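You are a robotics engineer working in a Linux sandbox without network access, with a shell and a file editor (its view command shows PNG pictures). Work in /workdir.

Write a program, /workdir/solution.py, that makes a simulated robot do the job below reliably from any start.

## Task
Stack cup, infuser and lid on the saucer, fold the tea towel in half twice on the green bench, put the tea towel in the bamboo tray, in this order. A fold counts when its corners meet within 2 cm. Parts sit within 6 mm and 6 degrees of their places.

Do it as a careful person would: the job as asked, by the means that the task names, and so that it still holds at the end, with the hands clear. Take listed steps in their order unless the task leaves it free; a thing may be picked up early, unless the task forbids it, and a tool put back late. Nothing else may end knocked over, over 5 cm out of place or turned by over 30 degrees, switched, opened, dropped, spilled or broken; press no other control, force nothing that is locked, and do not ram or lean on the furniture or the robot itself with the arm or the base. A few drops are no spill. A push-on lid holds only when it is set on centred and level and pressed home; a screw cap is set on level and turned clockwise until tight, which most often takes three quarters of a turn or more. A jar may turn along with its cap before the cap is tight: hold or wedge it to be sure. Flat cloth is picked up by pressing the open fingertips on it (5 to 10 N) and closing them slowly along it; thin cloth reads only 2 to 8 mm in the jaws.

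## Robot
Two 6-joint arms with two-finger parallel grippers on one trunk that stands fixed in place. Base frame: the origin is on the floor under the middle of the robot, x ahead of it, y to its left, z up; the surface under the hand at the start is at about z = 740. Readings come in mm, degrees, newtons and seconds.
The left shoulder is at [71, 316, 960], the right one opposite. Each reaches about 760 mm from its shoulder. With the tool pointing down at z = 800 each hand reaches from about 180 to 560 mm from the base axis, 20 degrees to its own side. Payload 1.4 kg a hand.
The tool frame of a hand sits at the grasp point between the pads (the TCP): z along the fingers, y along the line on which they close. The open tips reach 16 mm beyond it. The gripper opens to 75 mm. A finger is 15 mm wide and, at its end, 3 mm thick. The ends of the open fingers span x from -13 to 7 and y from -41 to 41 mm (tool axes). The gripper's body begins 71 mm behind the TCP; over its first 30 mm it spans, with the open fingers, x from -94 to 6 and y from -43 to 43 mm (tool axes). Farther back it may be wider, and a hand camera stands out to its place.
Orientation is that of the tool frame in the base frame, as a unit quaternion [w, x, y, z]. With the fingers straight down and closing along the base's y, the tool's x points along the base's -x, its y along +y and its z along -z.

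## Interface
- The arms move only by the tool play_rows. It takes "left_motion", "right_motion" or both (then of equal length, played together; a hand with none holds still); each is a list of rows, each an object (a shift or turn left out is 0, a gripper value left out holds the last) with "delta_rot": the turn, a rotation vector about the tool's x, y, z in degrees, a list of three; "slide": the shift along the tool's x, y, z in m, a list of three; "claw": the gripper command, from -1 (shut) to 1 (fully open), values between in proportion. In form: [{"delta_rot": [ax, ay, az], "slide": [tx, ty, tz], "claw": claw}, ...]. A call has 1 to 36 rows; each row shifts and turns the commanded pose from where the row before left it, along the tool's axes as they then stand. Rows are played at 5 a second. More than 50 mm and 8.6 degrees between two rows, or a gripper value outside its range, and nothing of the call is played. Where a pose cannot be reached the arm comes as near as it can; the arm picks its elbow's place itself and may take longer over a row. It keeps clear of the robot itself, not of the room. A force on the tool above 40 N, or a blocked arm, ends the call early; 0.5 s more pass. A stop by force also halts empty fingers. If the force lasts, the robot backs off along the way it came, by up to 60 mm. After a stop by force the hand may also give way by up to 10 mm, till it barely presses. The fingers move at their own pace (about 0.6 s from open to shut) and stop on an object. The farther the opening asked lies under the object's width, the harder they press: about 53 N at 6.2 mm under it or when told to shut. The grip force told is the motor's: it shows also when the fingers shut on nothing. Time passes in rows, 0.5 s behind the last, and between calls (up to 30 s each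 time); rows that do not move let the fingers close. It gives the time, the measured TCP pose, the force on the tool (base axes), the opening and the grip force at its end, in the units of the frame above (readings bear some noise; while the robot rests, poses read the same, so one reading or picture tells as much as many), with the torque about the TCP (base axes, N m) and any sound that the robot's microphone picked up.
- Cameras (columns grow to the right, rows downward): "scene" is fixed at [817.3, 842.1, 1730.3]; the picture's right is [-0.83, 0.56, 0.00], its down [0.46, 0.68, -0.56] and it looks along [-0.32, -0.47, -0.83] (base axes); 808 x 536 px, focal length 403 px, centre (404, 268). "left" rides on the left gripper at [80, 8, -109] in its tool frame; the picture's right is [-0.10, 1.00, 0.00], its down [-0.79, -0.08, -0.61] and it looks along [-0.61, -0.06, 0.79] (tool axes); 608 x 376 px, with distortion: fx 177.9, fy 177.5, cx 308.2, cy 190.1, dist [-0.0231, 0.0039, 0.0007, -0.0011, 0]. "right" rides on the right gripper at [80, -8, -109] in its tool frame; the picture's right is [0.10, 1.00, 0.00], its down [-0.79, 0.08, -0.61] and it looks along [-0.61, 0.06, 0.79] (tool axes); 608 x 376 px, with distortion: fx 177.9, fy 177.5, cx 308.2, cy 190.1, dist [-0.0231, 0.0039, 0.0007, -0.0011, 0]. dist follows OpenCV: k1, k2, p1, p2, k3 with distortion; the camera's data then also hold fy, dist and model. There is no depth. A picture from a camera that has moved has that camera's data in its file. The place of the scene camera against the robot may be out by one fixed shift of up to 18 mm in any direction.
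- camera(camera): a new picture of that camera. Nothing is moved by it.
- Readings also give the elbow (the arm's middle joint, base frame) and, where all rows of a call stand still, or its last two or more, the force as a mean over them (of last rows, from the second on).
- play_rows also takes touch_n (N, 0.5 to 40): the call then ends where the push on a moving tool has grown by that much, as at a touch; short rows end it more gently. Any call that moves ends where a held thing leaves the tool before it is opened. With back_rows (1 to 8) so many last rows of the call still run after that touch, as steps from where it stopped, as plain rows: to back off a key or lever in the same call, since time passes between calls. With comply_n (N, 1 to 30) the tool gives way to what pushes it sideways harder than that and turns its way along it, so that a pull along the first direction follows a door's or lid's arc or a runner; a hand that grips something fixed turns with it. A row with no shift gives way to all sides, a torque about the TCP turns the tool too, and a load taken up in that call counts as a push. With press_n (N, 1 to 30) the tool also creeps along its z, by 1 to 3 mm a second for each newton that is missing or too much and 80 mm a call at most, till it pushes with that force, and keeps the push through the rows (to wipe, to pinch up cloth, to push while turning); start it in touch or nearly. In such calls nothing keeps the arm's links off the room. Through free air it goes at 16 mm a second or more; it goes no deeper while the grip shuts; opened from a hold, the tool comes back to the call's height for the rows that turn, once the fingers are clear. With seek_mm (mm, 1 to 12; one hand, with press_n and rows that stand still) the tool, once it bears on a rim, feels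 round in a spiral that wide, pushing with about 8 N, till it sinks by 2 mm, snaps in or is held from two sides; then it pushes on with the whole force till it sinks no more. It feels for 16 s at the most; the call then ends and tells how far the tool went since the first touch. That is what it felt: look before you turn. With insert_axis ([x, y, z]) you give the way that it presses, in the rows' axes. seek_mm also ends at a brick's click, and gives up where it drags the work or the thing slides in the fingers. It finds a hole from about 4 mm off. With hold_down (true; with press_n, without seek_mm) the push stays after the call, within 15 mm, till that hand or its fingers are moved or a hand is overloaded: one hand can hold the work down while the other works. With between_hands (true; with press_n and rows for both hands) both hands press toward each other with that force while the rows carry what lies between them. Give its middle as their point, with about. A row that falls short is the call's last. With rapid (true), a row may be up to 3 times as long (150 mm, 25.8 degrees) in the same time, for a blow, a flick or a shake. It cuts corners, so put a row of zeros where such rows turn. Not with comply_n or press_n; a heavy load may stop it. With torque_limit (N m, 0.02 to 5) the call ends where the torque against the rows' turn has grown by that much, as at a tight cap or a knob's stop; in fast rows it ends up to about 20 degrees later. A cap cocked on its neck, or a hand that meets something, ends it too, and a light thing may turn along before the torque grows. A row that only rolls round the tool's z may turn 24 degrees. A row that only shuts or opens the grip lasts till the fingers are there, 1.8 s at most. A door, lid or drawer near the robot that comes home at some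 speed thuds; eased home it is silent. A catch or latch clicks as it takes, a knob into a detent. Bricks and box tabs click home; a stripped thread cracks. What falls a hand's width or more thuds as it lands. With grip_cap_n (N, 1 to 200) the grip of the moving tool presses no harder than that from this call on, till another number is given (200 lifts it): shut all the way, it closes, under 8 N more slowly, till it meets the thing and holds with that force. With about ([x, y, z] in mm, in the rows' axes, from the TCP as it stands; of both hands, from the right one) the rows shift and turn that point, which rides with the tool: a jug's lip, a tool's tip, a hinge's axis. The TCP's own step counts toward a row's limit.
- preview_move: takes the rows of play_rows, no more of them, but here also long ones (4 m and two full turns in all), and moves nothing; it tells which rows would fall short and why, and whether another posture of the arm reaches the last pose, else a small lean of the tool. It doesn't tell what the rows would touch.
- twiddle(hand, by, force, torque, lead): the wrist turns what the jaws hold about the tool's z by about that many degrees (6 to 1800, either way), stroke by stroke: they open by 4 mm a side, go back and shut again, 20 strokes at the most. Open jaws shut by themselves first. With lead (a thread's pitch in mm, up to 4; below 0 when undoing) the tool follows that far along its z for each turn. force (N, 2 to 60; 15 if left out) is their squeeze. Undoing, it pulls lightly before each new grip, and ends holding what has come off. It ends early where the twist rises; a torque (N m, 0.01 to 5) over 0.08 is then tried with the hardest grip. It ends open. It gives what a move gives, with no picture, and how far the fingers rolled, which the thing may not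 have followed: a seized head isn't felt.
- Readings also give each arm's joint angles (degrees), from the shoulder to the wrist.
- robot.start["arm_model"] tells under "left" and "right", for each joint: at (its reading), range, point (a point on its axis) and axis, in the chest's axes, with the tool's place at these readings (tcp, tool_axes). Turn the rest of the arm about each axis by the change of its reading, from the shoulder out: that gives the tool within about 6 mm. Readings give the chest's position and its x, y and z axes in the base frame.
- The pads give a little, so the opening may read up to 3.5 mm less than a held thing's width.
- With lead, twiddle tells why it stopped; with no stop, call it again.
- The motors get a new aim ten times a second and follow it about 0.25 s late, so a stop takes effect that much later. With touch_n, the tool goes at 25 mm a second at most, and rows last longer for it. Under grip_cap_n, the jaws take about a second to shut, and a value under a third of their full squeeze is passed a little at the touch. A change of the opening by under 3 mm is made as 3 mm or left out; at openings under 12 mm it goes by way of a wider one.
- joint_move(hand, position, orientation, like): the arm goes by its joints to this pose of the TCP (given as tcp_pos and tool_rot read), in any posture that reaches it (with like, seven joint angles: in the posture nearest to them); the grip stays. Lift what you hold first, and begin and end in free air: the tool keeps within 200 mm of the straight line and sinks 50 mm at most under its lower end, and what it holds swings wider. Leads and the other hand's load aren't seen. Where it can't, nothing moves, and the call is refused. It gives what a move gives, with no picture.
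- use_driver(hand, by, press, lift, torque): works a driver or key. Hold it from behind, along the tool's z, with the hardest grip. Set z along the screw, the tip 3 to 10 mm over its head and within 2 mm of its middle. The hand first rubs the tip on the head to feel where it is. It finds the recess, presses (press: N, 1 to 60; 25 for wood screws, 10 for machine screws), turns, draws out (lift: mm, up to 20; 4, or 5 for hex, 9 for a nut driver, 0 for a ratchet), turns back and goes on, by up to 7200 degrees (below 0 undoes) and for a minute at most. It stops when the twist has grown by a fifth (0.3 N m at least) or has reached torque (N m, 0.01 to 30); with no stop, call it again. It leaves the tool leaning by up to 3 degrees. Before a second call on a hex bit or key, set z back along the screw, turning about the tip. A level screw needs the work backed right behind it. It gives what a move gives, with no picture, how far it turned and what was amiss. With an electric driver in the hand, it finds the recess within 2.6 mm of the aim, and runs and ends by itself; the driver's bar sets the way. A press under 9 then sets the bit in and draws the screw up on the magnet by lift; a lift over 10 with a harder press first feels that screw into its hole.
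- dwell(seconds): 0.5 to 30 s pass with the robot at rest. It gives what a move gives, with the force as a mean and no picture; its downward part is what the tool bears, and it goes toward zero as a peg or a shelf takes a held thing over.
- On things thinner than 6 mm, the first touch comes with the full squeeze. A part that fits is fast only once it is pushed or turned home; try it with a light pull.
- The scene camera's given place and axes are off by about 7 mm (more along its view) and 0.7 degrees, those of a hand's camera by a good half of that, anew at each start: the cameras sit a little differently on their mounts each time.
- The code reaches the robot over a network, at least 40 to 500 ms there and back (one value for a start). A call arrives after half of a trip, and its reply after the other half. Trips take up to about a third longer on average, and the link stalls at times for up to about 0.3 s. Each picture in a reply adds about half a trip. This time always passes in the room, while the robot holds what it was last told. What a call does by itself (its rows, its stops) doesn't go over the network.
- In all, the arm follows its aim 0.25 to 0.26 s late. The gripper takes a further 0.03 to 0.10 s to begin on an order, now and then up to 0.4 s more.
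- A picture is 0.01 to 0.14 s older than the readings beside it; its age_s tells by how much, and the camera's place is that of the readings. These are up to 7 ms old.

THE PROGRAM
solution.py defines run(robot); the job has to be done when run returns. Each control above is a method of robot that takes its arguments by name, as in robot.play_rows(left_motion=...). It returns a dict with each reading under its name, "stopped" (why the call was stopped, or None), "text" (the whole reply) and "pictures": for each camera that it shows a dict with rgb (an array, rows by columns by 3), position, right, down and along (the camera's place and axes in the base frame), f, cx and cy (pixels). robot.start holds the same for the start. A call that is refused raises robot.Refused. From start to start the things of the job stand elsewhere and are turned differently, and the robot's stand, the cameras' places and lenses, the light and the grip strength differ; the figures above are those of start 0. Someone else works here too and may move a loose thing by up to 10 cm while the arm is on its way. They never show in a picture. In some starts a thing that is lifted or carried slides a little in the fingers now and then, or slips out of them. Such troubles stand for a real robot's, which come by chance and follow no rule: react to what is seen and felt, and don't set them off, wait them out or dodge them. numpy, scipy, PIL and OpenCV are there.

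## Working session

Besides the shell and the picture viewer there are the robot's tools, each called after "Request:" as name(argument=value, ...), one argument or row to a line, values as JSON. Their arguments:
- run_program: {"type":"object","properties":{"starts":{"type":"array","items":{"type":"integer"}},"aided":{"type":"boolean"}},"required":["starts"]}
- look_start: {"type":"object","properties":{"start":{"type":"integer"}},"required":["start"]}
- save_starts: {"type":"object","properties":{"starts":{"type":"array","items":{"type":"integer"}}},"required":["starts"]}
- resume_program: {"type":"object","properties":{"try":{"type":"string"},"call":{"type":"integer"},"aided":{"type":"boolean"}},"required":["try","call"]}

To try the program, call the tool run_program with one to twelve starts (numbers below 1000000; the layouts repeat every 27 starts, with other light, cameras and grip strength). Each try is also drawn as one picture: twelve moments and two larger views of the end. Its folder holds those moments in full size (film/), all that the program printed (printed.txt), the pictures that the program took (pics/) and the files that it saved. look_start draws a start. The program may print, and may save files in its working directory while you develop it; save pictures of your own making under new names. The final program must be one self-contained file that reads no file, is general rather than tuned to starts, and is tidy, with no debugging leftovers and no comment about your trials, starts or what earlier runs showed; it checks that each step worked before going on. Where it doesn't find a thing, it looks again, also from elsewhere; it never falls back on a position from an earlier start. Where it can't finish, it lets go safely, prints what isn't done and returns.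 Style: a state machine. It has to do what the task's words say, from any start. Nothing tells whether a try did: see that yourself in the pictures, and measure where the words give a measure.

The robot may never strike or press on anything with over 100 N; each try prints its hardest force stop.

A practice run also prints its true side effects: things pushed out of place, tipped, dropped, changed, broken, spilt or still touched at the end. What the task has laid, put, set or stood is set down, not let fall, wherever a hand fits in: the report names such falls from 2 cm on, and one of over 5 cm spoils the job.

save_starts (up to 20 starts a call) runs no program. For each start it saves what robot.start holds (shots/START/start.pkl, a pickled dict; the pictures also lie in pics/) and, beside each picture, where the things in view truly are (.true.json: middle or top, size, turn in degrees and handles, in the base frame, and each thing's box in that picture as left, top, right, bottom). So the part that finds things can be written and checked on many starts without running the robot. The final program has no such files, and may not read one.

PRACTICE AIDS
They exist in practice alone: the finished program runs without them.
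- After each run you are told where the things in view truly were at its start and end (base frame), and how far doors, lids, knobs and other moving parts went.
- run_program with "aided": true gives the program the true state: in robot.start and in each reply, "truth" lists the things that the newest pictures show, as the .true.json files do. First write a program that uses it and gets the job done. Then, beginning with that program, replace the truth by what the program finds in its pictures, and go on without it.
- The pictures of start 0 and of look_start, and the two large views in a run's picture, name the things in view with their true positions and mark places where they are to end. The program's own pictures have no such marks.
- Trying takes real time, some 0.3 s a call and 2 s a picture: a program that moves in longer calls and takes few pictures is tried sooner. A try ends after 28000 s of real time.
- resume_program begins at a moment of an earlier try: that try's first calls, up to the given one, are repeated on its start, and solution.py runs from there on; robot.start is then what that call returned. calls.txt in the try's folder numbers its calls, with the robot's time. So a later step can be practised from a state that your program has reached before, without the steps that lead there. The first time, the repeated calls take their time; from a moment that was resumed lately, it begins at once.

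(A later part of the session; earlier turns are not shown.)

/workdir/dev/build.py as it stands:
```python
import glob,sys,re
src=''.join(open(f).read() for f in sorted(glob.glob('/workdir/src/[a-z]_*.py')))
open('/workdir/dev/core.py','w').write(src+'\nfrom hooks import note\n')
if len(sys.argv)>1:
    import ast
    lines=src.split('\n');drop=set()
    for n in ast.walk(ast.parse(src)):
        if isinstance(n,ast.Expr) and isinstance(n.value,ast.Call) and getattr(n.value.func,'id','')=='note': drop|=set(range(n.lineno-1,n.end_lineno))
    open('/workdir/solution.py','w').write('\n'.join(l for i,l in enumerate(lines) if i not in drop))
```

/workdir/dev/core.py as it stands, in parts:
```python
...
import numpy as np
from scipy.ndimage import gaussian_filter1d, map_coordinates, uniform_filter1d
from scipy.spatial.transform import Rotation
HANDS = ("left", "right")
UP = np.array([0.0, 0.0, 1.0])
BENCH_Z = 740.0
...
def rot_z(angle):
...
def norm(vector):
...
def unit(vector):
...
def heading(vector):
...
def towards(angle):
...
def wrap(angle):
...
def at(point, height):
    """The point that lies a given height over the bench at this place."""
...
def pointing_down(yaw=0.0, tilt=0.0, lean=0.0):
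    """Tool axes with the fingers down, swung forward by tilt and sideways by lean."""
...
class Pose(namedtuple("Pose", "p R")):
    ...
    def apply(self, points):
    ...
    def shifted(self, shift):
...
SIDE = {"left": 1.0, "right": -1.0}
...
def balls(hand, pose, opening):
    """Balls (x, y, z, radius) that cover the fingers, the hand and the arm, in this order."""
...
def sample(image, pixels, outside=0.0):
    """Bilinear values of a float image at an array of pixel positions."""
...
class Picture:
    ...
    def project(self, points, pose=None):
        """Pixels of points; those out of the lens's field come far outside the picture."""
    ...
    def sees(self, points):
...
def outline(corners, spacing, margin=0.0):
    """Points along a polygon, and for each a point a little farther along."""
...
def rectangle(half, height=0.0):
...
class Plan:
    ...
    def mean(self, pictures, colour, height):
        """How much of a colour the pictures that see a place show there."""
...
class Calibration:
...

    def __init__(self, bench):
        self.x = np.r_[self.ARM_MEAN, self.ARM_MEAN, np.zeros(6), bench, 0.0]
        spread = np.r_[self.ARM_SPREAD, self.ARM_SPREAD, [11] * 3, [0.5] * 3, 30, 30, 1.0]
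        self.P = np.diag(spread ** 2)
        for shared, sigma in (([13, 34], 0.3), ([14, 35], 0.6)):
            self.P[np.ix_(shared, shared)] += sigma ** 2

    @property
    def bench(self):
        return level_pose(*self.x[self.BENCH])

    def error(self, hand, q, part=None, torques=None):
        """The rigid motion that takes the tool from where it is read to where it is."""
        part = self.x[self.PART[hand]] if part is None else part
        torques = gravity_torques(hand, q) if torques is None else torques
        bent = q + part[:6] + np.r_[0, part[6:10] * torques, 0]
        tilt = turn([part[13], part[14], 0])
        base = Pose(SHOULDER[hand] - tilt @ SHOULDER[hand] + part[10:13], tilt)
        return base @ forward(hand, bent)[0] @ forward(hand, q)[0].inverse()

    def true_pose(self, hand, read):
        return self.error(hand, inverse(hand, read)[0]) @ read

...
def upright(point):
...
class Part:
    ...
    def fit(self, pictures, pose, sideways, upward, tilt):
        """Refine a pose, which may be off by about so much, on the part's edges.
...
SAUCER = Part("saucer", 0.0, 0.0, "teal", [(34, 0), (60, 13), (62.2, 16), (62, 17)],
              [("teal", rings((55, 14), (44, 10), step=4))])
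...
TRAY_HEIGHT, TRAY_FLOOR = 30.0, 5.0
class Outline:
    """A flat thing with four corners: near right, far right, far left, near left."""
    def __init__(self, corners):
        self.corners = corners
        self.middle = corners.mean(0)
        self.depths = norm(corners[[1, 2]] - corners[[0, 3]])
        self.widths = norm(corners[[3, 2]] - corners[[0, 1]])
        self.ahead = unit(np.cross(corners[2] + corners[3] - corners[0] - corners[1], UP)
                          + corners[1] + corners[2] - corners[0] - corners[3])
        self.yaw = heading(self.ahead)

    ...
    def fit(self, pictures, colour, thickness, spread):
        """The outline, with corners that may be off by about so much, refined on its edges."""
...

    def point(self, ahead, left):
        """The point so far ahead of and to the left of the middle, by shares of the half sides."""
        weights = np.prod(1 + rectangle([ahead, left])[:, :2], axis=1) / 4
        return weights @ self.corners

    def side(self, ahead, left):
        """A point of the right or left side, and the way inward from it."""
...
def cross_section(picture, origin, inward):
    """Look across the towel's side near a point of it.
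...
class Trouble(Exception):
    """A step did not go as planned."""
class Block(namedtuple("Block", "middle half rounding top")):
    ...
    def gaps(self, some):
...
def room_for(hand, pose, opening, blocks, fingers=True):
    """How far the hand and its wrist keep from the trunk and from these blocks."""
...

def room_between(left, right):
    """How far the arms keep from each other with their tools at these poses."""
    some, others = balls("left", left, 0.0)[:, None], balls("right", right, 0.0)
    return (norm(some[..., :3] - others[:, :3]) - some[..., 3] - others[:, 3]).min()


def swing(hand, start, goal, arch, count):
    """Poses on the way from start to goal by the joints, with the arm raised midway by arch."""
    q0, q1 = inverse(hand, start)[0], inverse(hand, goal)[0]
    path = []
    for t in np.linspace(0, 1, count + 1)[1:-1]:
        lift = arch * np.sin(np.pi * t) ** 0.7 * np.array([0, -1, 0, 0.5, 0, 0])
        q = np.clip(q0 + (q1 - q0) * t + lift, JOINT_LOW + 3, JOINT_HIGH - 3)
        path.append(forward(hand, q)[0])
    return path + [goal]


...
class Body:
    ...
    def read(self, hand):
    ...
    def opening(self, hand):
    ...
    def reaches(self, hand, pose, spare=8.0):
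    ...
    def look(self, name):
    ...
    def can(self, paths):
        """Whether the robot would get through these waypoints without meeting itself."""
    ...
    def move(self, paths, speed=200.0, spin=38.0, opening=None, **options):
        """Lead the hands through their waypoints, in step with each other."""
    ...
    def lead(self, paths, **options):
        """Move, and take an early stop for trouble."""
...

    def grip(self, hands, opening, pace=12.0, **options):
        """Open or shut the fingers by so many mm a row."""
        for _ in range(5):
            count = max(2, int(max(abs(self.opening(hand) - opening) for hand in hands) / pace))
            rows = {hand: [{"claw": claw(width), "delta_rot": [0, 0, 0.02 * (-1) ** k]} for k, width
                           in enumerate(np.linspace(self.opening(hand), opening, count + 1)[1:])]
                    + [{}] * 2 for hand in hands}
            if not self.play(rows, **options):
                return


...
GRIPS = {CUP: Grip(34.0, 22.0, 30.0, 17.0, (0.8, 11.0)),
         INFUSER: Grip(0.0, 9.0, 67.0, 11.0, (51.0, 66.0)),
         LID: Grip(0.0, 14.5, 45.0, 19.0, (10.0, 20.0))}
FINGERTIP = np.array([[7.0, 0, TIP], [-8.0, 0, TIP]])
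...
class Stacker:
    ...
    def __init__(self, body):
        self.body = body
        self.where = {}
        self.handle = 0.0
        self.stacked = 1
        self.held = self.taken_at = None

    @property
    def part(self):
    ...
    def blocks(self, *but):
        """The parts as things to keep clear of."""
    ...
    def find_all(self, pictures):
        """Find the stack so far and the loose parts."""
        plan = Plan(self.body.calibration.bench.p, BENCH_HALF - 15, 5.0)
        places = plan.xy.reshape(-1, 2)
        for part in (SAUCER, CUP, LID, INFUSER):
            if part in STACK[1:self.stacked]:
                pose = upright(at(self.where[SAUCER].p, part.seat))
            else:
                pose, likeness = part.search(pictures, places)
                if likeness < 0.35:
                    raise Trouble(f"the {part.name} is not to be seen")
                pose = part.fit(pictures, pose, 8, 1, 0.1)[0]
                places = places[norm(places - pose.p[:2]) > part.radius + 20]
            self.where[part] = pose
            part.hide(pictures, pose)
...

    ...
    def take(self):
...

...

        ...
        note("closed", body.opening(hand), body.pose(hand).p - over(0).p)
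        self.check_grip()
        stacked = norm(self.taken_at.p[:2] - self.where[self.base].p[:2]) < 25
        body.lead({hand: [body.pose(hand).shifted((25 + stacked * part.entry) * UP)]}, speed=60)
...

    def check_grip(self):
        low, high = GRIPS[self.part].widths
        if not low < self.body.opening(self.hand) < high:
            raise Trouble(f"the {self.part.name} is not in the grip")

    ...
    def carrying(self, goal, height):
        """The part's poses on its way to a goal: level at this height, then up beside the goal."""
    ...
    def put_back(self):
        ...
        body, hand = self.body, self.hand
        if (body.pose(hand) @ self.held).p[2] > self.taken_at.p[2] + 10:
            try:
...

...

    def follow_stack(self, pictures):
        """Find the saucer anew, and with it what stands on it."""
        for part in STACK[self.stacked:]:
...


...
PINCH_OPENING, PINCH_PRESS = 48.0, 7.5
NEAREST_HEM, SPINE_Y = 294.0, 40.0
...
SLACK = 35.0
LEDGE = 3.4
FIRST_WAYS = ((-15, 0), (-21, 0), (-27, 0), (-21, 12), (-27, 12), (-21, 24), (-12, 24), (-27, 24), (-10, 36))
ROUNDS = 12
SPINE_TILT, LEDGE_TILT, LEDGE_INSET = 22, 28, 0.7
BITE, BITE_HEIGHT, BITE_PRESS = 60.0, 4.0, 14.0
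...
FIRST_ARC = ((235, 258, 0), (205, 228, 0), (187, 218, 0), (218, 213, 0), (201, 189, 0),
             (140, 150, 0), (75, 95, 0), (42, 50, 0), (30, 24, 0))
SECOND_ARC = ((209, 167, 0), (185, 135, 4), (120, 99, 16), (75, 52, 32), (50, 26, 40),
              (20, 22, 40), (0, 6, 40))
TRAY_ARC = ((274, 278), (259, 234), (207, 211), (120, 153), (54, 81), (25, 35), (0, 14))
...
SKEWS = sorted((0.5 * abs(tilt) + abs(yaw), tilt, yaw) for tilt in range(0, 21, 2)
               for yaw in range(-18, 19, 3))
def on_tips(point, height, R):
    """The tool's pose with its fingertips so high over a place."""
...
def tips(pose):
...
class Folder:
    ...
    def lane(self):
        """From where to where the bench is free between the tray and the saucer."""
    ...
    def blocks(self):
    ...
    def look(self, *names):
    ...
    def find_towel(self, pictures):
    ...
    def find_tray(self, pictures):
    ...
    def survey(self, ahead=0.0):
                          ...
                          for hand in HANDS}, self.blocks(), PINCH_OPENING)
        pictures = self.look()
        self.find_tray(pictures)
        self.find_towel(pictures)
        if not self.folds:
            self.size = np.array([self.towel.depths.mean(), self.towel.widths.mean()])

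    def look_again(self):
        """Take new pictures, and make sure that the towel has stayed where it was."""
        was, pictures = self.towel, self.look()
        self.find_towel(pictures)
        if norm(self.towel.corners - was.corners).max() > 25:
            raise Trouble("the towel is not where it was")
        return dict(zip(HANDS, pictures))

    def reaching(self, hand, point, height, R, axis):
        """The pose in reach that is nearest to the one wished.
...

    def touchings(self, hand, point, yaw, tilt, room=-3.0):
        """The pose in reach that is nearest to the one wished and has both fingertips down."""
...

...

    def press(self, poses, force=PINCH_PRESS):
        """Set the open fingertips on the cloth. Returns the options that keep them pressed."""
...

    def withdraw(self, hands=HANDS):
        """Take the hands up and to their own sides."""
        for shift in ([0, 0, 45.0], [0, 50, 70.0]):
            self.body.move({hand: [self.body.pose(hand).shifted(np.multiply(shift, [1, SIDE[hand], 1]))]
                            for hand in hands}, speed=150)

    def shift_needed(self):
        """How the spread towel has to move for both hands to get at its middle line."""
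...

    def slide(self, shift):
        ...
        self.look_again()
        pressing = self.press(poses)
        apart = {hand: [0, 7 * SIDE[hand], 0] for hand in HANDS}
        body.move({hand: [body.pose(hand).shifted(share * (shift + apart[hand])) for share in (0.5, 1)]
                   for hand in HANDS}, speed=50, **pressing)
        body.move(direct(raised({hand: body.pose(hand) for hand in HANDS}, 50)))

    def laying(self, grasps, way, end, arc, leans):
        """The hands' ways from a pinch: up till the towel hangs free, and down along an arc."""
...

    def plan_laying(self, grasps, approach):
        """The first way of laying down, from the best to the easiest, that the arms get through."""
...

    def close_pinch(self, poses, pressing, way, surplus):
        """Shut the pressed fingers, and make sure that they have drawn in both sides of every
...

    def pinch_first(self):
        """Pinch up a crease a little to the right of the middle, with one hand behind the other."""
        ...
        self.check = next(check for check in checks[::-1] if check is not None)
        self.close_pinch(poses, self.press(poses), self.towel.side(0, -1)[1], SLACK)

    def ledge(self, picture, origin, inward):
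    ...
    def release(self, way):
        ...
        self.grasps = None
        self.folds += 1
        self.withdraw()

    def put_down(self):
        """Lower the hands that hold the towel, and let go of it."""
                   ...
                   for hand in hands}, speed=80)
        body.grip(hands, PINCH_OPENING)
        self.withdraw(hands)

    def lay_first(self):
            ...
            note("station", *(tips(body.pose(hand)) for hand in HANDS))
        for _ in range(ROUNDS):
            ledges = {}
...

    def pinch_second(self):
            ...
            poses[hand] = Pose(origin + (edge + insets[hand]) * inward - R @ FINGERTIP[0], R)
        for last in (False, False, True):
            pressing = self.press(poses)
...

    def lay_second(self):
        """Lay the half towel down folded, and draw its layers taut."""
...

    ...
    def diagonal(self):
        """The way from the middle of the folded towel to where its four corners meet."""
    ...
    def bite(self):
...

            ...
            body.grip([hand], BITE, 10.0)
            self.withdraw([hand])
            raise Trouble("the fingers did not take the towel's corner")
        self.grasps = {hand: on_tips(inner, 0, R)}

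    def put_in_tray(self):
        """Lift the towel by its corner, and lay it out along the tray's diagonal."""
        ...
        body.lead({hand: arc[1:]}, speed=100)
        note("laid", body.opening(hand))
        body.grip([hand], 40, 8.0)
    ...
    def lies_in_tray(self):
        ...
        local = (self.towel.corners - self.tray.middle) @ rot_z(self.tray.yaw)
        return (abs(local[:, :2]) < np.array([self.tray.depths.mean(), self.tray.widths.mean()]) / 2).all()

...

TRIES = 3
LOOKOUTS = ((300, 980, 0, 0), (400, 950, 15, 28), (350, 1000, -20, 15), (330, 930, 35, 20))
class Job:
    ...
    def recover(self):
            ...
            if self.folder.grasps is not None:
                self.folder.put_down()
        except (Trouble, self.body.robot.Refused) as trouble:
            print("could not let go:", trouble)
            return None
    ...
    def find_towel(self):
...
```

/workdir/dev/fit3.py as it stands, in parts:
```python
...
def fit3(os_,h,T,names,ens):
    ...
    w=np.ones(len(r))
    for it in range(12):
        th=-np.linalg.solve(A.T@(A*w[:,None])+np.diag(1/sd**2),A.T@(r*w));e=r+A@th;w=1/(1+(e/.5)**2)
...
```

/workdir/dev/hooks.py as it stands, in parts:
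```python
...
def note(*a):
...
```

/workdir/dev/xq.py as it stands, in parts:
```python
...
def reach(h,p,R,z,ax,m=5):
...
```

```bash
cd /workdir; mkdir -p dev/bak; cp -r src dev/bak/src_128; python3 - <<'EOF'
import re
def sub(f,a,b,n=1):
    s=open(f).read(); assert s.count(a)>=1,(f,a); assert n==0 or s.count(a)==n,(f,a,s.count(a)); open(f,'w').write(s.replace(a,b))
def cut(f,a,b):
    s=open(f).read(); i=s.index(a); j=s.index(b,i) if b else len(s); open(f,'w').write(s[:i]+s[j:])
D='src/d_outlines.py';E='src/e_body.py';F='src/f_stack.py';G='src/g_towel.py';H='src/h_job.py'
sub('src/a_geometry.py','gaussian_filter1d, map_coordinates, uniform_filter1d','gaussian_filter1d, uniform_filter1d')
# outlines
sub(D,"""        self.ahead = unit(""","""        self.size = np.array([self.depths.mean(), self.widths.mean()])
        self.ahead = unit(""")
sub(D,"""    def point(self, ahead, left):""",'''    def stays(self, pictures, height):
        """Whether the pictures show next to no bare bench within the outline."""
        inner = np.array([self.point(*shares[:2]) for shares in rectangle(1 - 28 / self.size)])
        points = np.vstack([outline(inner, 10.0)[0] + z * UP for z in (0, height)])
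        bare = sum(picture.sees(points) * (sample(picture.green, picture.project(points)) - 0.5)
                   for picture in pictures)
        return np.sum(bare > 0.1) < 14

    def point(self, ahead, left):''')
# body
cut(E,'def room_between','def swing')
sub(E,"""    def grip(self, hands""",'''    def withdraw(self, hands=HANDS):
        """Take the hands up and to their own sides."""
        for ahead, aside, up in ((0, 0, 45.0), (0, 50, 70.0)) if hands else ():
            self.move({hand: [self.pose(hand).shifted([ahead, aside * SIDE[hand], up])]
                       for hand in hands}, speed=150)

    def grip(self, hands''')
sub(E,"""        for ahead, aside, up in ((0, 0, 45.0), (0, 50, 70.0)) if hands else ():
            self.move({hand: [self.pose(hand).shifted([ahead, aside * SIDE[hand], up])]""","""        for aside, up in ((0, 45), (50, 70)) if hands else ():
            self.move({hand: [self.pose(hand).shifted([0, aside * SIDE[hand], up])]""")
# stack
cut(F,"\n    def follow_stack",None)
sub(F,"""                if likeness < 0.35:
                    raise Trouble(f"the {part.name} is not to be seen")
                pose = part.fit(pictures, pose, 8, 1, 0.1)[0]
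                places = places[norm(places - pose.p[:2]) > part.radius + 20]
""","""                if likeness > 0.35:
                    pose = part.fit(pictures, pose, 8, 1, 0.1)[0]
                elif part is self.part and self.lost:
                    pose = upright(at(self.where[SAUCER].p, part.seat))
                else:
                    raise Trouble(f"the {part.name} is not to be seen")
                places = places[norm(places - pose.p[:2]) > part.radius + 20]
""")
sub(F,"""        self.held = self.taken_at = None
""","""        self.held = self.taken_at = None
""")
sub(F,"elif part is self.part and self.lost:","elif part is self.part and self.taken_at is not None:")
sub(F,"""        self.check_grip()
        stacked =""","""        self.check_grip()
        stacked =""")
sub(F,"""    def check_grip(self):
        low, high = GRIPS[self.part].widths
        if not low < self.body.opening(self.hand) < high:
""","""    @property
    def holds(self):
        low, high = GRIPS[self.part].widths
        return low < self.body.opening(self.hand) < high

    def check_grip(self):
        if not self.holds:
""")
sub(F,"if (body.pose(hand) @ self.held).p[2] > self.taken_at.p[2] + 10:","if self.holds and (body.pose(hand) @ self.held).p[2] > self.taken_at.p[2] + 10:")
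# towel
sub(G,"ROUNDS = 12\n","")
sub(G,"range(ROUNDS)","range(12)")
sub(G,"22, 28, 0.7","22, 28, 3.0")
sub(G,"self.size = np.array([self.towel.depths.mean(), self.towel.widths.mean()])","self.size = self.towel.size")
sub(G,"""        was, pictures = self.towel, self.look()
        self.find_towel(pictures)
        if norm(self.towel.corners - was.corners).max() > 25:
            raise Trouble("the towel is not where it was")
""","""        pictures = self.look()
        if not self.towel.stays(pictures, 2.0):
            raise Trouble("the towel is not where it was")
        self.towel = self.towel.fit(pictures, "cloth", 1.0, 5.0)
        note("towel", self.towel)
""")
s=open(G).read();i=s.index("    def touchings(");j=s.index("    def press(")
s=s[:i]+'''    def touches(self, hand, point, yaw, tilt, room=-3.0):
        """The poses in reach with both fingertips on a point; the nearest to the wish first."""
        for _, more, skew in SKEWS:
            pose = on_tips(point, 0, pointing_down(yaw + skew, tilt + more))
            if (self.body.reaches(hand, pose)
                    and room_for(hand, pose, PINCH_OPENING, self.stacker.blocks()) > room):
                yield pose

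    def touching(self, hand, point, yaw, tilt):
        for pose in self.touches(hand, point, yaw, tilt):
            return pose
        raise Trouble(f"the towel is out of the {hand} hand's reach")

'''+s[j:]
i=s.index("    def withdraw(");j=s.index("    def shift_needed(")
s=s[:i]+s[j:]
i=s.index("    def plan_laying(");j=s.index("    def pinch_first(")
s=s[:i]+'''    def first_ways(self):
        """Ways to lay the first fold so that its spine comes to lie within the left hand's reach."""
        right, left = self.lane
        for (yaw, lean), gap in product(FIRST_WAYS, (135, 160)):
            x, y = (rectangle(self.size / 2) @ rot_z(yaw).T)[:, :2].max(0)
            end = np.array([max(NEAREST_HEM + self.size[0] / 2, self.bench_edge + 10 + x),
                            min(max(SPINE_Y, right + 25 + y), left - gap), 0])
            if any(self.touches("left", end + 15 * towards(90 + yaw), yaw - 90, SPINE_TILT, 10.0)):
                yield towards(90 + yaw), end, FIRST_ARC, {"left": lean, "right": 0}

    def second_ways(self, grasps):
        """Ways to lay the second fold toward the robot."""
        y = max(sum(map(tips, grasps.values()))[1] / 2, self.lane[0] + 160)
        for out in (45, 65, 25, 85, 105):
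            yield towards(180), [self.near_hem + out, y, 0], SECOND_ARC, {"left": 0, "right": 0}

    def plan_laying(self, grasps, approach):
        """The first way of laying down, from the best to the easiest, that the arms get through."""
        for way, *how in self.second_ways(grasps) if self.folds else self.first_ways():
            paths = self.laying(grasps, way, *how)
            room = min(block.gaps(balls(hand, pose, 0.0)).min()
                       for block in self.blocks() for hand in HANDS for pose in paths[hand])
            if room > 3 and self.body.can({hand: approach[hand] + paths[hand] for hand in HANDS}):
                note("easing", heading(way), how[0], how[2], *([np.degrees(np.arcsin(-p.R[:, 2] @ way)) for p in paths[h]] for h in HANDS))
                return way, paths
        raise Trouble("the arms would be in each other's way")

    def check_pinch(self, poses, pressing, way, surplus):
        """Make sure that the shut fingers have drawn in both sides of every layer, and that the
        side toward way is longer by the surplus."""
        body, towel = self.body, self.towel
        sides = np.sign((towel.corners - towel.middle) @ way)
        seen = Outline(towel.corners - 14 * sides[:, None] * way).fit(self.look(), "cloth", 1.0, 12.0)
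        drawn = sides @ (towel.corners - seen.corners) @ way / 2
        off = [2 * (seen.middle - tips(body.pose(hand))) @ way - surplus for hand in HANDS]
        note("PINCHED", [body.opening(hand) for hand in HANDS], off, drawn, seen)
        if min(map(body.opening, HANDS)) < THINNEST or drawn < 16 or max(map(abs, off)) > 24:
            body.grip(HANDS, PINCH_OPENING, 10.0, **pressing)
            raise Trouble("the pinch did not take the towel well")
        self.grasps = {hand: on_tips(tips(body.pose(hand)), 0, poses[hand].R) for hand in HANDS}

'''+s[j:]
s=s.replace("""        self.close_pinch(poses, self.press(poses), self.towel.side(0, -1)[1], SLACK)
""","""        pressing = self.press(poses)
        body.grip(HANDS, 0, 10.0, **pressing)
        self.check_pinch(poses, pressing, self.towel.side(0, -1)[1], SLACK)
""")
i=s.index("        for last in (False, False, True):");j=s.index("    def lay_second(")
s=s[:i]+'''        pressing = self.press_ledge(poses, inward, LEDGE_INSET)
        body.grip(HANDS, 0, 10.0, **pressing)
        for deeper in (1.5, 3.0):
            if body.opening("right") < THINNEST:
                note("!EMPTY", body.opening("left"))
                body.grip(["right"], PINCH_OPENING, 16.0)
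                again = self.press_ledge({"right": poses["right"]}, inward, LEDGE_INSET + deeper)
                body.grip(["right"], 0, 10.0, **again)
        self.check_pinch(poses, pressing, -self.towel.ahead, 0.0)

    def press_ledge(self, poses, inward, inset):
        """Press the hands on the towel, with the lowest corners of the right one's fingertips so
        far inward of its side. Returns the options that keep them pressed."""
        body, R = self.body, poses["right"].R
        for _ in range(3):
            pressing = self.press(poses)
            picture, corner = self.look("right")[0], body.pose("right").apply(FINGERTIP[0])
            picture.pose = picture.pose.shifted((BENCH_Z + 1 - corner[2]) * UP)
            off = cross_section(picture, at(corner, 0), inward)[0] + inset
            note("corner", off, corner)
            if abs(off) < 1.4:
                break
            poses = {**poses, "right": Pose(at(corner, 0) + off * inward - R @ FINGERTIP[0], R)}
        return pressing

'''+s[j:]
s=s.replace("LEDGE = 3.4\n","LEDGE = 3.4\nTHINNEST = 0.8\n")
s=s.replace("""        self.folds += 1
        self.withdraw()""","""        self.folds += 1
        body.withdraw()""")
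s=s.replace("""        body.grip(hands, PINCH_OPENING)
        self.withdraw(hands)
""","""        body.grip(hands, PINCH_OPENING)
""")
s=s.replace("""            self.withdraw([hand])
""","")
s=s.replace("np.array([self.tray.depths.mean(), self.tray.widths.mean()]) / 2","self.tray.size / 2")
i=s.index("    def put_in_tray(");j=s.index("        note(\"laid\"")
s=s[:i]+'''    def carrying(self, point, height, turned):
        """The pose of the hand that holds the towel's corner, with the towel turned by so much."""
        spin, R = rot_z(turned), self.grasps["right"].R
        return self.reaching("right", point, height, spin @ R, spin @ np.cross(UP, self.diagonal))

    def put_in_tray(self):
        """Lift the towel by its corner, and lay it out along the tray's diagonal."""
        body, hand, out = self.body, "right", self.diagonal
        inner, turned = tips(self.grasps[hand]), 0.0
        rise = ((0, 60), (50, 160), (130, TRAY_ARC[0][1]))
        body.lead({hand: [self.carrying(inner - back * out, height, 0) for back, height in rise]},
                  speed=120)
        note("hang", body.opening(hand))
        for _ in range(3):
            about = wrap(self.tray.yaw - self.towel.yaw - 90)
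            way = rot_z(about) @ out
            end = self.tray.middle + (norm(self.size) / 4 + 10 - BITE) * way
            arc = [self.carrying(end - before * way, height, about) for before, height in TRAY_ARC]
            midway = (tips(body.pose(hand)) + tips(arc[0])) / 2
            body.lead({hand: [self.carrying(midway, TRAY_ARC[0][1], (turned + about) / 2), arc[0]]},
                      speed=120)
            turned, pictures = about, self.look("left", "scene")
            note("over", body.opening(hand))
            if self.tray.stays(pictures, TRAY_HEIGHT):
                break
            self.find_tray(pictures)
        body.lead({hand: arc[1:]}, speed=100)
'''+s[j:]
open(G,'w').write(s)
# job
sub(H,"TRIES = 3","TRIES = 4")
sub(H,"""                self.folder.put_down()
""","""                self.folder.put_down()
            self.body.withdraw([hand for hand in HANDS if self.body.pose(hand).p[2] < BENCH_Z + 150])
""")
EOF
python3 dev/build.py && python3 -c "
import sys;sys.path.insert(0,'dev');import core" && python3 -m pyflakes dev/core.py 2>/dev/null | head; cat solution.py; cat dev/plan3.py | head -50
```

```text
import sys;sys.path.insert(0,'/workdir/dev')
from cloth import run
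import sys;sys.path.insert(0,'/workdir/dev')
from tutil import *
import core
from hooks import I
L=[]
core.note=lambda *a:L.append(a)
def plan(s,body,real=False):
    d,T=shot(s);b=np.array(T['green bench']['top'],float)
    keep=body.calibration;body.calibration=Calibration(b[:2]);st=Stacker(body);f=Folder(body,st)
    p=true_foot(T,'saucer')
    for part in STACK: st.where[part]=upright(at(p,part.seat))
    st.handle=90
    C=np.array(T['tea towel']['own_corners'],float);C[:,2]=740;f.towel=Outline(C);f.tray=Outline(rectangle([150,112.5])+b+[-150,-370,0]);f.size=np.array([314,456.])
    sh=f.shift_needed();f.towel=Outline(C+sh);o=f'{s} b{I(b[:2])} sh{I(sh[:2])}'
    try:
      for k in (0,1):
        f.folds=k;L.clear();t=f.towel
        if k==0:
            share=1-70/314;P={h:f.touching(h,t.point(a*share,-35/456),t.yaw,tl) for h,a,tl in zip(HANDS,(-1,1),(25,32))}
            H={h:f.reaching(h,tips(q)+[0,45*SIDE[h],0],85,q.R,towards(0)) for h,q in P.items()}
        else: P={"left":f.touching("left",t.point(0,1),t.yaw-90,22),"right":f.touching("right",t.point(0,-1),t.yaw+90,28)};H=raised(P,50)
        o+=f" | skew {I([l[2:] for l in L if l[0]=='skew'])} room {min(room_for(h,P[h],48,f.blocks()) for h in HANDS):.0f} mut {room_between(*P.values()):.0f}"
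        ap={h:swing(h,body.pose(h),H[h],6,6)+[P[h]] for h in HANDS} if real else direct(P)
        if real and not body.can(ap): o+=' PINCH-NO '+body.robot.preview_move(**{h+'_motion':[row(a,c) for a,c in zip(q,q[1:])] for h,q in body.reads(ap).items()})['text'][:150]
        way,paths=f.plan_laying(P,ap);e=L[-1];o+=f" {heading(way):.0f} end{I(e[1][:2])} {e[2]['left']} L{I(e[3][2::2])} R{I(e[4][2::2])} mut {min(room_between(a,c) for a,c in zip(*paths.values())):.0f}"
        e=sum(tips(paths[h][-1]) for h in HANDS)/2
        f.towel=Outline(rectangle([156,112])@rot_z(heading(way)-90).T+at(e-67*way,0)) if k==0 else Outline(rectangle([78,113])+at(e+[70,0,0],0))
      f.folds=2;L.clear();out=f.diagonal;R=f.touching('right',f.towel.corners[1],heading(out)+90,0).R;inner=f.towel.corners[1]-60*out
      o+=f" | bite {I(L[-1][2:])} {[int(body.reaches('right',f.bite_pose(inner,out,R,w))) for w in (74,6)]} room {room_for('right',f.bite_pose(inner,out,R,64),64,f.blocks()):.0f}"
      way=rot_z(-90)@out;end=f.tray.middle+(norm(f.size)/4-50)*way
      A=[f.reaching('right',end-s_*way,h,rot_z(-90)@R,np.cross(UP,way)) for s_,h in TRAY_ARC];o+=f" tray {I([np.degrees(np.arccos(-a.R[2,2])) for a in A][::2])} room {min(room_for('right',a,10,[]) for a in A):.0f}"
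    except Trouble as e: o+=f' TROUBLE {e}'
    body.calibration=keep;print(o)
def run(robot):
    b=Body(robot);b.travel({h:Pose(np.array([330,-30+220.*SIDE[h],970]),pointing_down(-10*SIDE[h])) for h in HANDS},[],48)
    for s in eval(open('/workdir/dev/queue.txt').read()): plan(s,b,True)
if __name__=='__main__':
    body=Body.__new__(Body);body.calibration=None;body.can=lambda P:min(room_between(a,c) for a,c in zip(*P.values()))>-20
    for s in (map(int,sys.argv[1].split(',')) if len(sys.argv)>1 else range(27)): plan(s,body)
```

```bash
cd /workdir; python3 - <<'EOF'
G='src/g_towel.py';s=open(G).read()
a='''                body.grip(["right"], PINCH_OPENING, 16.0)
'''
assert a in s
s=s.replace(a,'''                body.lead({"right": [body.pose("right").shifted(14 * UP)]})
                body.grip(["right"], PINCH_OPENING, 24.0)
''');open(G,'w').write(s)
EOF
python3 dev/build.py
```

```text
(no output)
```

Request:
run_program(
  starts=[4,23,7,18],
  aided=true,
)

```text
start 4: the program ran to its end; ended at 180 s after 212 calls; force stops 0; side effects: none; picture: runs/129_start4/film.png
truly, at the start (base frame, mm): saucer middle [438.0, 134.0, 748.0], turned 90.0 degrees; infuser cup middle [281.0, 247.0, 776.0], turned 86.0 degrees; steel infuser middle [660.0, 63.0, 769.0], turned 37.0 degrees; cup lid middle [560.0, 215.0, 755.0], turned -119.0 degrees; tea towel middle [385.0, -203.0, 741.0], its own corners [[236.0, -434.0, 741.0], [547.0, -428.0, 741.0], [536.0, 30.0, 741.0], [222.0, 21.0, 743.0]], 98% lying open; green bench top [545.0, -200.0, 740.0], turned -90.0 degrees; linen tray top [395.0, -570.0, 745.0], turned -90.0 degrees
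truly, at the end (base frame, mm): saucer middle [438.0, 134.0, 748.0], turned 90.0 degrees; infuser cup middle [281.0, 247.0, 776.0], turned 86.0 degrees; steel infuser middle [660.0, 63.0, 769.0], turned 37.0 degrees; cup lid middle [560.0, 215.0, 755.0], turned -119.0 degrees; tea towel middle [448.0, -66.0, 749.0], its own corners [[295.0, -81.0, 746.0], [562.0, -144.0, 743.0], [566.0, -187.0, 741.0], [315.0, -82.0, 741.0]], 36% lying open; green bench top [545.0, -200.0, 740.0], turned -90.0 degrees; linen tray top [395.0, -570.0, 745.0], turned -90.0 degrees; bamboo tray middle [395.0, -570.0, 755.0], turned -90.0 degrees
[9 5] !FOUND 0 [382,-200] yaw 1.3 d[310,307] w[458,460] || [[232,-431,741],[543,-425,741],[532,33,741],[218,24,743]] top 752.0
[28 22] !FOUND 0 [462,-184] yaw 2.6 d[318,314] w[454,457] || [[315,-417,741],[631,-405,741],[608,53,741],[296,37,743]] top 744.0
[54 42] PINCHED [2.3,2.3] [-2.1,-6.5]
first_fold: the arms would be in each other's way
[81 54] !FOUND 0 [464,-184] yaw 2.1 d[318,317] w[420,419] || [[314,-399,741],[631,-387,741],[616,31,741],[300,20,743]] top 764.0
[100 69] !FOUND 0 [449,-168] yaw 0.5 d[318,318] w[426,434] || [[293,-380,741],[608,-385,741],[604,50,741],[288,44,743]] top 757.0
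[117 88] PINCHED [3.2,8.4] [11.6,7.6]
[139 111] !FOUND 1 [425,-141] yaw -18.8 d[318,319] w[193,250] || HALF [-10,-44,0] [-7,43,2] yaw -25.4 at [[278,-143,741],[531,-311,741]] top 771.0
the towel's corners may not meet
second_fold: the towel is not where it was
[153 122] !FOUND 1 [425,-142] yaw -18.4 d[318,320] w[193,251] || HALF [-10,-44,0] [-7,43,2] yaw -25.4 at [[278,-143,741],[531,-311,741]] top 771.0
the towel's corners may not meet
second_fold: the towel is not where it was
[167 134] !FOUND 1 [425,-142] yaw -18.4 d[318,319] w[193,251] || HALF [-10,-44,0] [-7,43,2] yaw -25.4 at [[278,-143,741],[531,-311,741]] top 771.0
the towel's corners may not meet
[194 165] !EMPTY 3.50 || HALF [-16,-43,0] [-5,42,2] yaw -27.7 at [[285,-127,741],[524,-301,741]] top 770.0
second_fold: the arm stopped (stopped in row 1 (right hand): the held thing left the tool; the commanded pose is now the measured one)
[203 172] !FOUND 1 [430,-65] yaw 1.7 d[259,242] w[241,248] || HALF [-19,-5,5] [-17,40,2] yaw -18.0 at [[311,-79,741],[562,-184,741]] top 786.0
the towel's corners may not meet
second_fold: the towel is not where it was
not done: fold the towel twice
not done: put the towel in the tray

start 23: the program ran to its end; ended at 145 s after 134 calls; force stops 2, the hardest at 40 N; side effects: none; picture: runs/129_start23/film.png
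truly, at the start (base frame, mm): saucer middle [557.0, 174.0, 748.0], turned -101.0 degrees; infuser cup middle [374.0, 231.0, 776.0], turned -69.0 degrees; steel infuser middle [737.0, 51.0, 769.0], turned -79.0 degrees; cup lid middle [531.0, 325.0, 755.0], turned 115.0 degrees; tea towel middle [510.0, -145.0, 741.0], its own corners [[355.0, -372.0, 741.0], [666.0, -374.0, 741.0], [667.0, 84.0, 741.0], [353.0, 83.0, 743.0]], 100% lying open; green bench top [645.0, -150.0, 740.0], turned -90.0 degrees; linen tray top [495.0, -520.0, 745.0], turned -90.0 degrees; bamboo tray middle [495.0, -520.0, 755.0], turned -90.0 degrees
truly, at the end (base frame, mm): saucer middle [557.0, 174.0, 748.0], turned -101.0 degrees; infuser cup middle [374.0, 231.0, 776.0], turned -69.0 degrees; steel infuser middle [737.0, 51.0, 769.0], turned -79.0 degrees; cup lid middle [531.0, 325.0, 755.0], turned 115.0 degrees; tea towel middle [505.0, -496.0, 760.0], its own corners [[541.0, -407.0, 745.0], [393.0, -578.0, 756.0], [396.0, -581.0, 750.0], [413.0, -578.0, 746.0]], 29% lying open; green bench top [645.0, -150.0, 740.0], turned -90.0 degrees; linen tray top [495.0, -520.0, 745.0], turned -90.0 degrees; bamboo tray middle [495.0, -520.0, 755.0], turned -90.0 degrees
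[9 5] !FOUND 0 [510,-142] yaw 0.5 d[309,308] w[458,459] || [[357,-372,741],[668,-372,741],[665,86,741],[351,83,743]] top 752.0
[27 18] !FOUND 0 [471,-135] yaw 0.1 d[317,317] w[456,453] || [[315,-363,741],[630,-364,741],[630,91,741],[314,93,743]] top 743.0
[47 38] PINCHED [2.4,2.4] [2.7,-3.4]
find_towel: the arm stopped (stopped in row 11 (right hand): the arm was blocked; the commanded pose is now the measured one)
[75 62] !FOUND 1 [494,-118] yaw -19.2 d[320,320] w[229,233] || HALF [-1,6,1] [-4,6,2] yaw -19.6 at [[309,-177,741],[607,-283,741]] top 753.0
[94 84] PINCHED [2.7,3.1] [12.8,4.1]
[107 106] !FOUND 2 [428,-114] yaw -1.3 d[157,156] w[252,240] || GAP 21.5 [[-8,11,-1],[3,-1,2],[3,-8,0],[3,-2,-1]] at [501,-235,742] top 771.0
the towel's corners may not meet
[119 125] !BITTEN 5.10 || GAP 18.5 [[-6,0,-7],[3,-2,9],[2,0,4],[1,3,-6]] at [468,-200,749] top 770.0
[128 141] !END || [[543,-406,745],[396,-578,756],[399,-581,750],[416,-578,746]] top 800.0
not done: put the towel in the tray

start 7: the program ran to its end; ended at 150 s after 158 calls; force stops 6, the hardest at 42 N; side effects: none; picture: runs/129_start7/film.png
truly, at the start (base frame, mm): saucer middle [441.0, 368.0, 748.0], turned -89.0 degrees; infuser cup middle [276.0, 360.0, 776.0], turned -112.0 degrees; steel infuser middle [682.0, 299.0, 769.0], turned -16.0 degrees; cup lid middle [537.0, 513.0, 755.0], turned 176.0 degrees; tea towel middle [452.0, 55.0, 741.0], its own corners [[325.0, -188.0, 741.0], [633.0, -154.0, 741.0], [582.0, 300.0, 741.0], [270.0, 263.0, 743.0]], 99% lying open; green bench top [545.0, 50.0, 740.0], turned -90.0 degrees; linen tray top [395.0, -320.0, 745.0], turned -90.0 degrees; bamboo tray middle [395.0, -320.0, 755.0], turned -90.0 degrees
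truly, at the end (base frame, mm): saucer middle [441.0, 368.0, 748.0], turned -89.0 degrees; infuser cup middle [276.0, 360.0, 776.0], turned -112.0 degrees; steel infuser middle [682.0, 299.0, 769.0], turned -16.0 degrees; cup lid middle [537.0, 513.0, 755.0], turned 176.0 degrees; tea towel middle [430.0, -237.0, 762.0], its own corners [[311.0, -359.0, 748.0], [308.0, -382.0, 746.0], [575.0, -200.0, 741.0], [530.0, -66.0, 743.0]], 34% lying open; green bench top [545.0, 50.0, 740.0], turned -90.0 degrees; linen tray top [395.0, -320.0, 745.0], turned -90.0 degrees; bamboo tray middle [395.0, -320.0, 755.0], turned -90.0 degrees
[9 5] !FOUND 0 [445,54] yaw 6.5 d[308,310] w[459,458] || [[317,-189,741],[625,-156,741],[575,298,741],[263,262,743]] top 752.0
[26 22] PINCHED [2.0,2.4] [5.4,-4.9]
[76 56] !FOUND 1 [418,-30] yaw -17.2 d[326,322] w[232,197] || HALF [-9,9,1] [-6,-1,2] yaw -15.6 at [[240,-96,741],[544,-176,741]] top 771.0
the towel's corners may not meet
[106 89] PINCHED [2.4,2.8] [-4.9,-4.3]
[119 106] !FOUND 2 [439,-9] yaw 1.2 d[234,196] w[253,242] || [[448,-126,741],[483,-128,741],[550,-28,741],[375,-3,741]] top 788.0
the towel's corners may not meet
move_towel: the towel is not where it was
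[132 114] !FOUND 2 [412,-22] yaw 0.2 d[160,162] w[221,226] || [[448,-126,741],[484,-129,741],[550,-28,741],[375,-3,741]] top 788.0
[143 127] !BITTEN 4.00 || HALF [61,-84,0] [-93,-56,4] yaw -2.3 at [[380,-14,741],[555,-35,741]] top 786.0
[152 147] !END || [[303,-361,748],[300,-384,746],[567,-202,741],[522,-68,743]] top 810.0
not done: put the towel in the tray

start 18: the program ran to its end; ended at 288 s after 222 calls; force stops 0; side effects: none; picture: runs/129_start18/film.png
truly, at the start (base frame, mm): saucer middle [483.0, 215.0, 748.0], turned 9.0 degrees; infuser cup middle [241.0, 248.0, 776.0], turned -17.0 degrees; steel infuser middle [700.0, 361.0, 769.0], turned -157.0 degrees; cup lid middle [716.0, 233.0, 755.0], turned 120.0 degrees; tea towel middle [397.0, -108.0, 741.0], its own corners [[253.0, -341.0, 741.0], [563.0, -330.0, 741.0], [544.0, 128.0, 741.0], [230.0, 113.0, 743.0]], 99% lying open; green bench top [545.0, -100.0, 740.0], turned -90.0 degrees; linen tray top [395.0, -470.0, 745.0], turned -90.0 degrees; bamboo tray middle [395.0, -470.0, 755.0], turned -90.0 degrees
truly, at the end (base frame, mm): saucer middle [483.0, 215.0, 748.0], turned 9.0 degrees; infuser cup middle [241.0, 248.0, 776.0], turned -17.0 degrees; steel infuser middle [700.0, 361.0, 769.0], turned -157.0 degrees; cup lid middle [716.0, 233.0, 755.0], turned 120.0 degrees; tea towel middle [482.0, -52.0, 747.0], its own corners [[525.0, -143.0, 741.0], [541.0, -168.0, 741.0], [534.0, -173.0, 741.0], [557.0, -161.0, 741.0]], 25% lying open; green bench top [545.0, -100.0, 740.0], turned -90.0 degrees; linen tray top [395.0, -470.0, 745.0], turned -90.0 degrees; bamboo tray middle [395.0, -470.0, 755.0], turned -90.0 degrees
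[9 6] !FOUND 0 [396,-105] yaw 2.5 d[310,310] w[460,458] || [[251,-339,741],[561,-327,741],[542,131,741],[228,115,743]] top 752.0
[26 26] !FOUND 0 [458,-99] yaw 2.6 d[318,316] w[455,455] || [[313,-332,741],[628,-320,741],[605,138,741],[291,122,743]] top 744.0
[43 52] PINCHED [2.0,2.0] [1.4,-2.6]
[96 105] !FOUND 1 [418,-74] yaw -20.0 d[318,318] w[229,225] || HALF [0,7,2] [1,10,2] yaw -19.8 at [[232,-127,741],[528,-235,741]] top 753.0
[125 143] PINCHED [4.6,2.3] [-0.5,17.1]
second_fold: the arm stopped (stopped in row 10 (right hand): the held thing left the tool; the commanded pose is now the measured one)
[137 163] !FOUND 1 [481,-62] yaw -9.4 d[145,156] w[214,234] || GAP 49.6 [[-21,22,-9],[11,-3,9],[7,-16,8],[4,-2,-9]] at [528,-169,750] top 773.0
the towel's corners may not meet
[155 191] PINCHED [6.3,4.3] [-2.5,24.2]
second_fold: the pinch did not take the towel well
[163 203] !FOUND 1 [480,-56] yaw -10.5 d[160,155] w[226,224] || GAP 35.6 [[-16,19,-2],[3,-3,2],[1,-12,1],[12,-3,-2]] at [535,-166,743] top 763.0
the towel's corners may not meet
[186 233] PINCHED [6.9,4.0] [-10.8,1.2]
second_fold: the pinch did not take the towel well
[194 249] !FOUND 1 [479,-55] yaw -8.0 d[164,157] w[222,221] || GAP 36.4 [[-11,19,-1],[-4,-7,2],[-5,-13,-1],[20,0,-1]] at [533,-163,742] top 766.0
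the towel's corners may not meet
[219 281] PINCHED [4.0,4.0] [-4.1,38.2]
second_fold: the pinch did not take the towel well
not done: fold the towel twice
not done: put the towel in the tray
```

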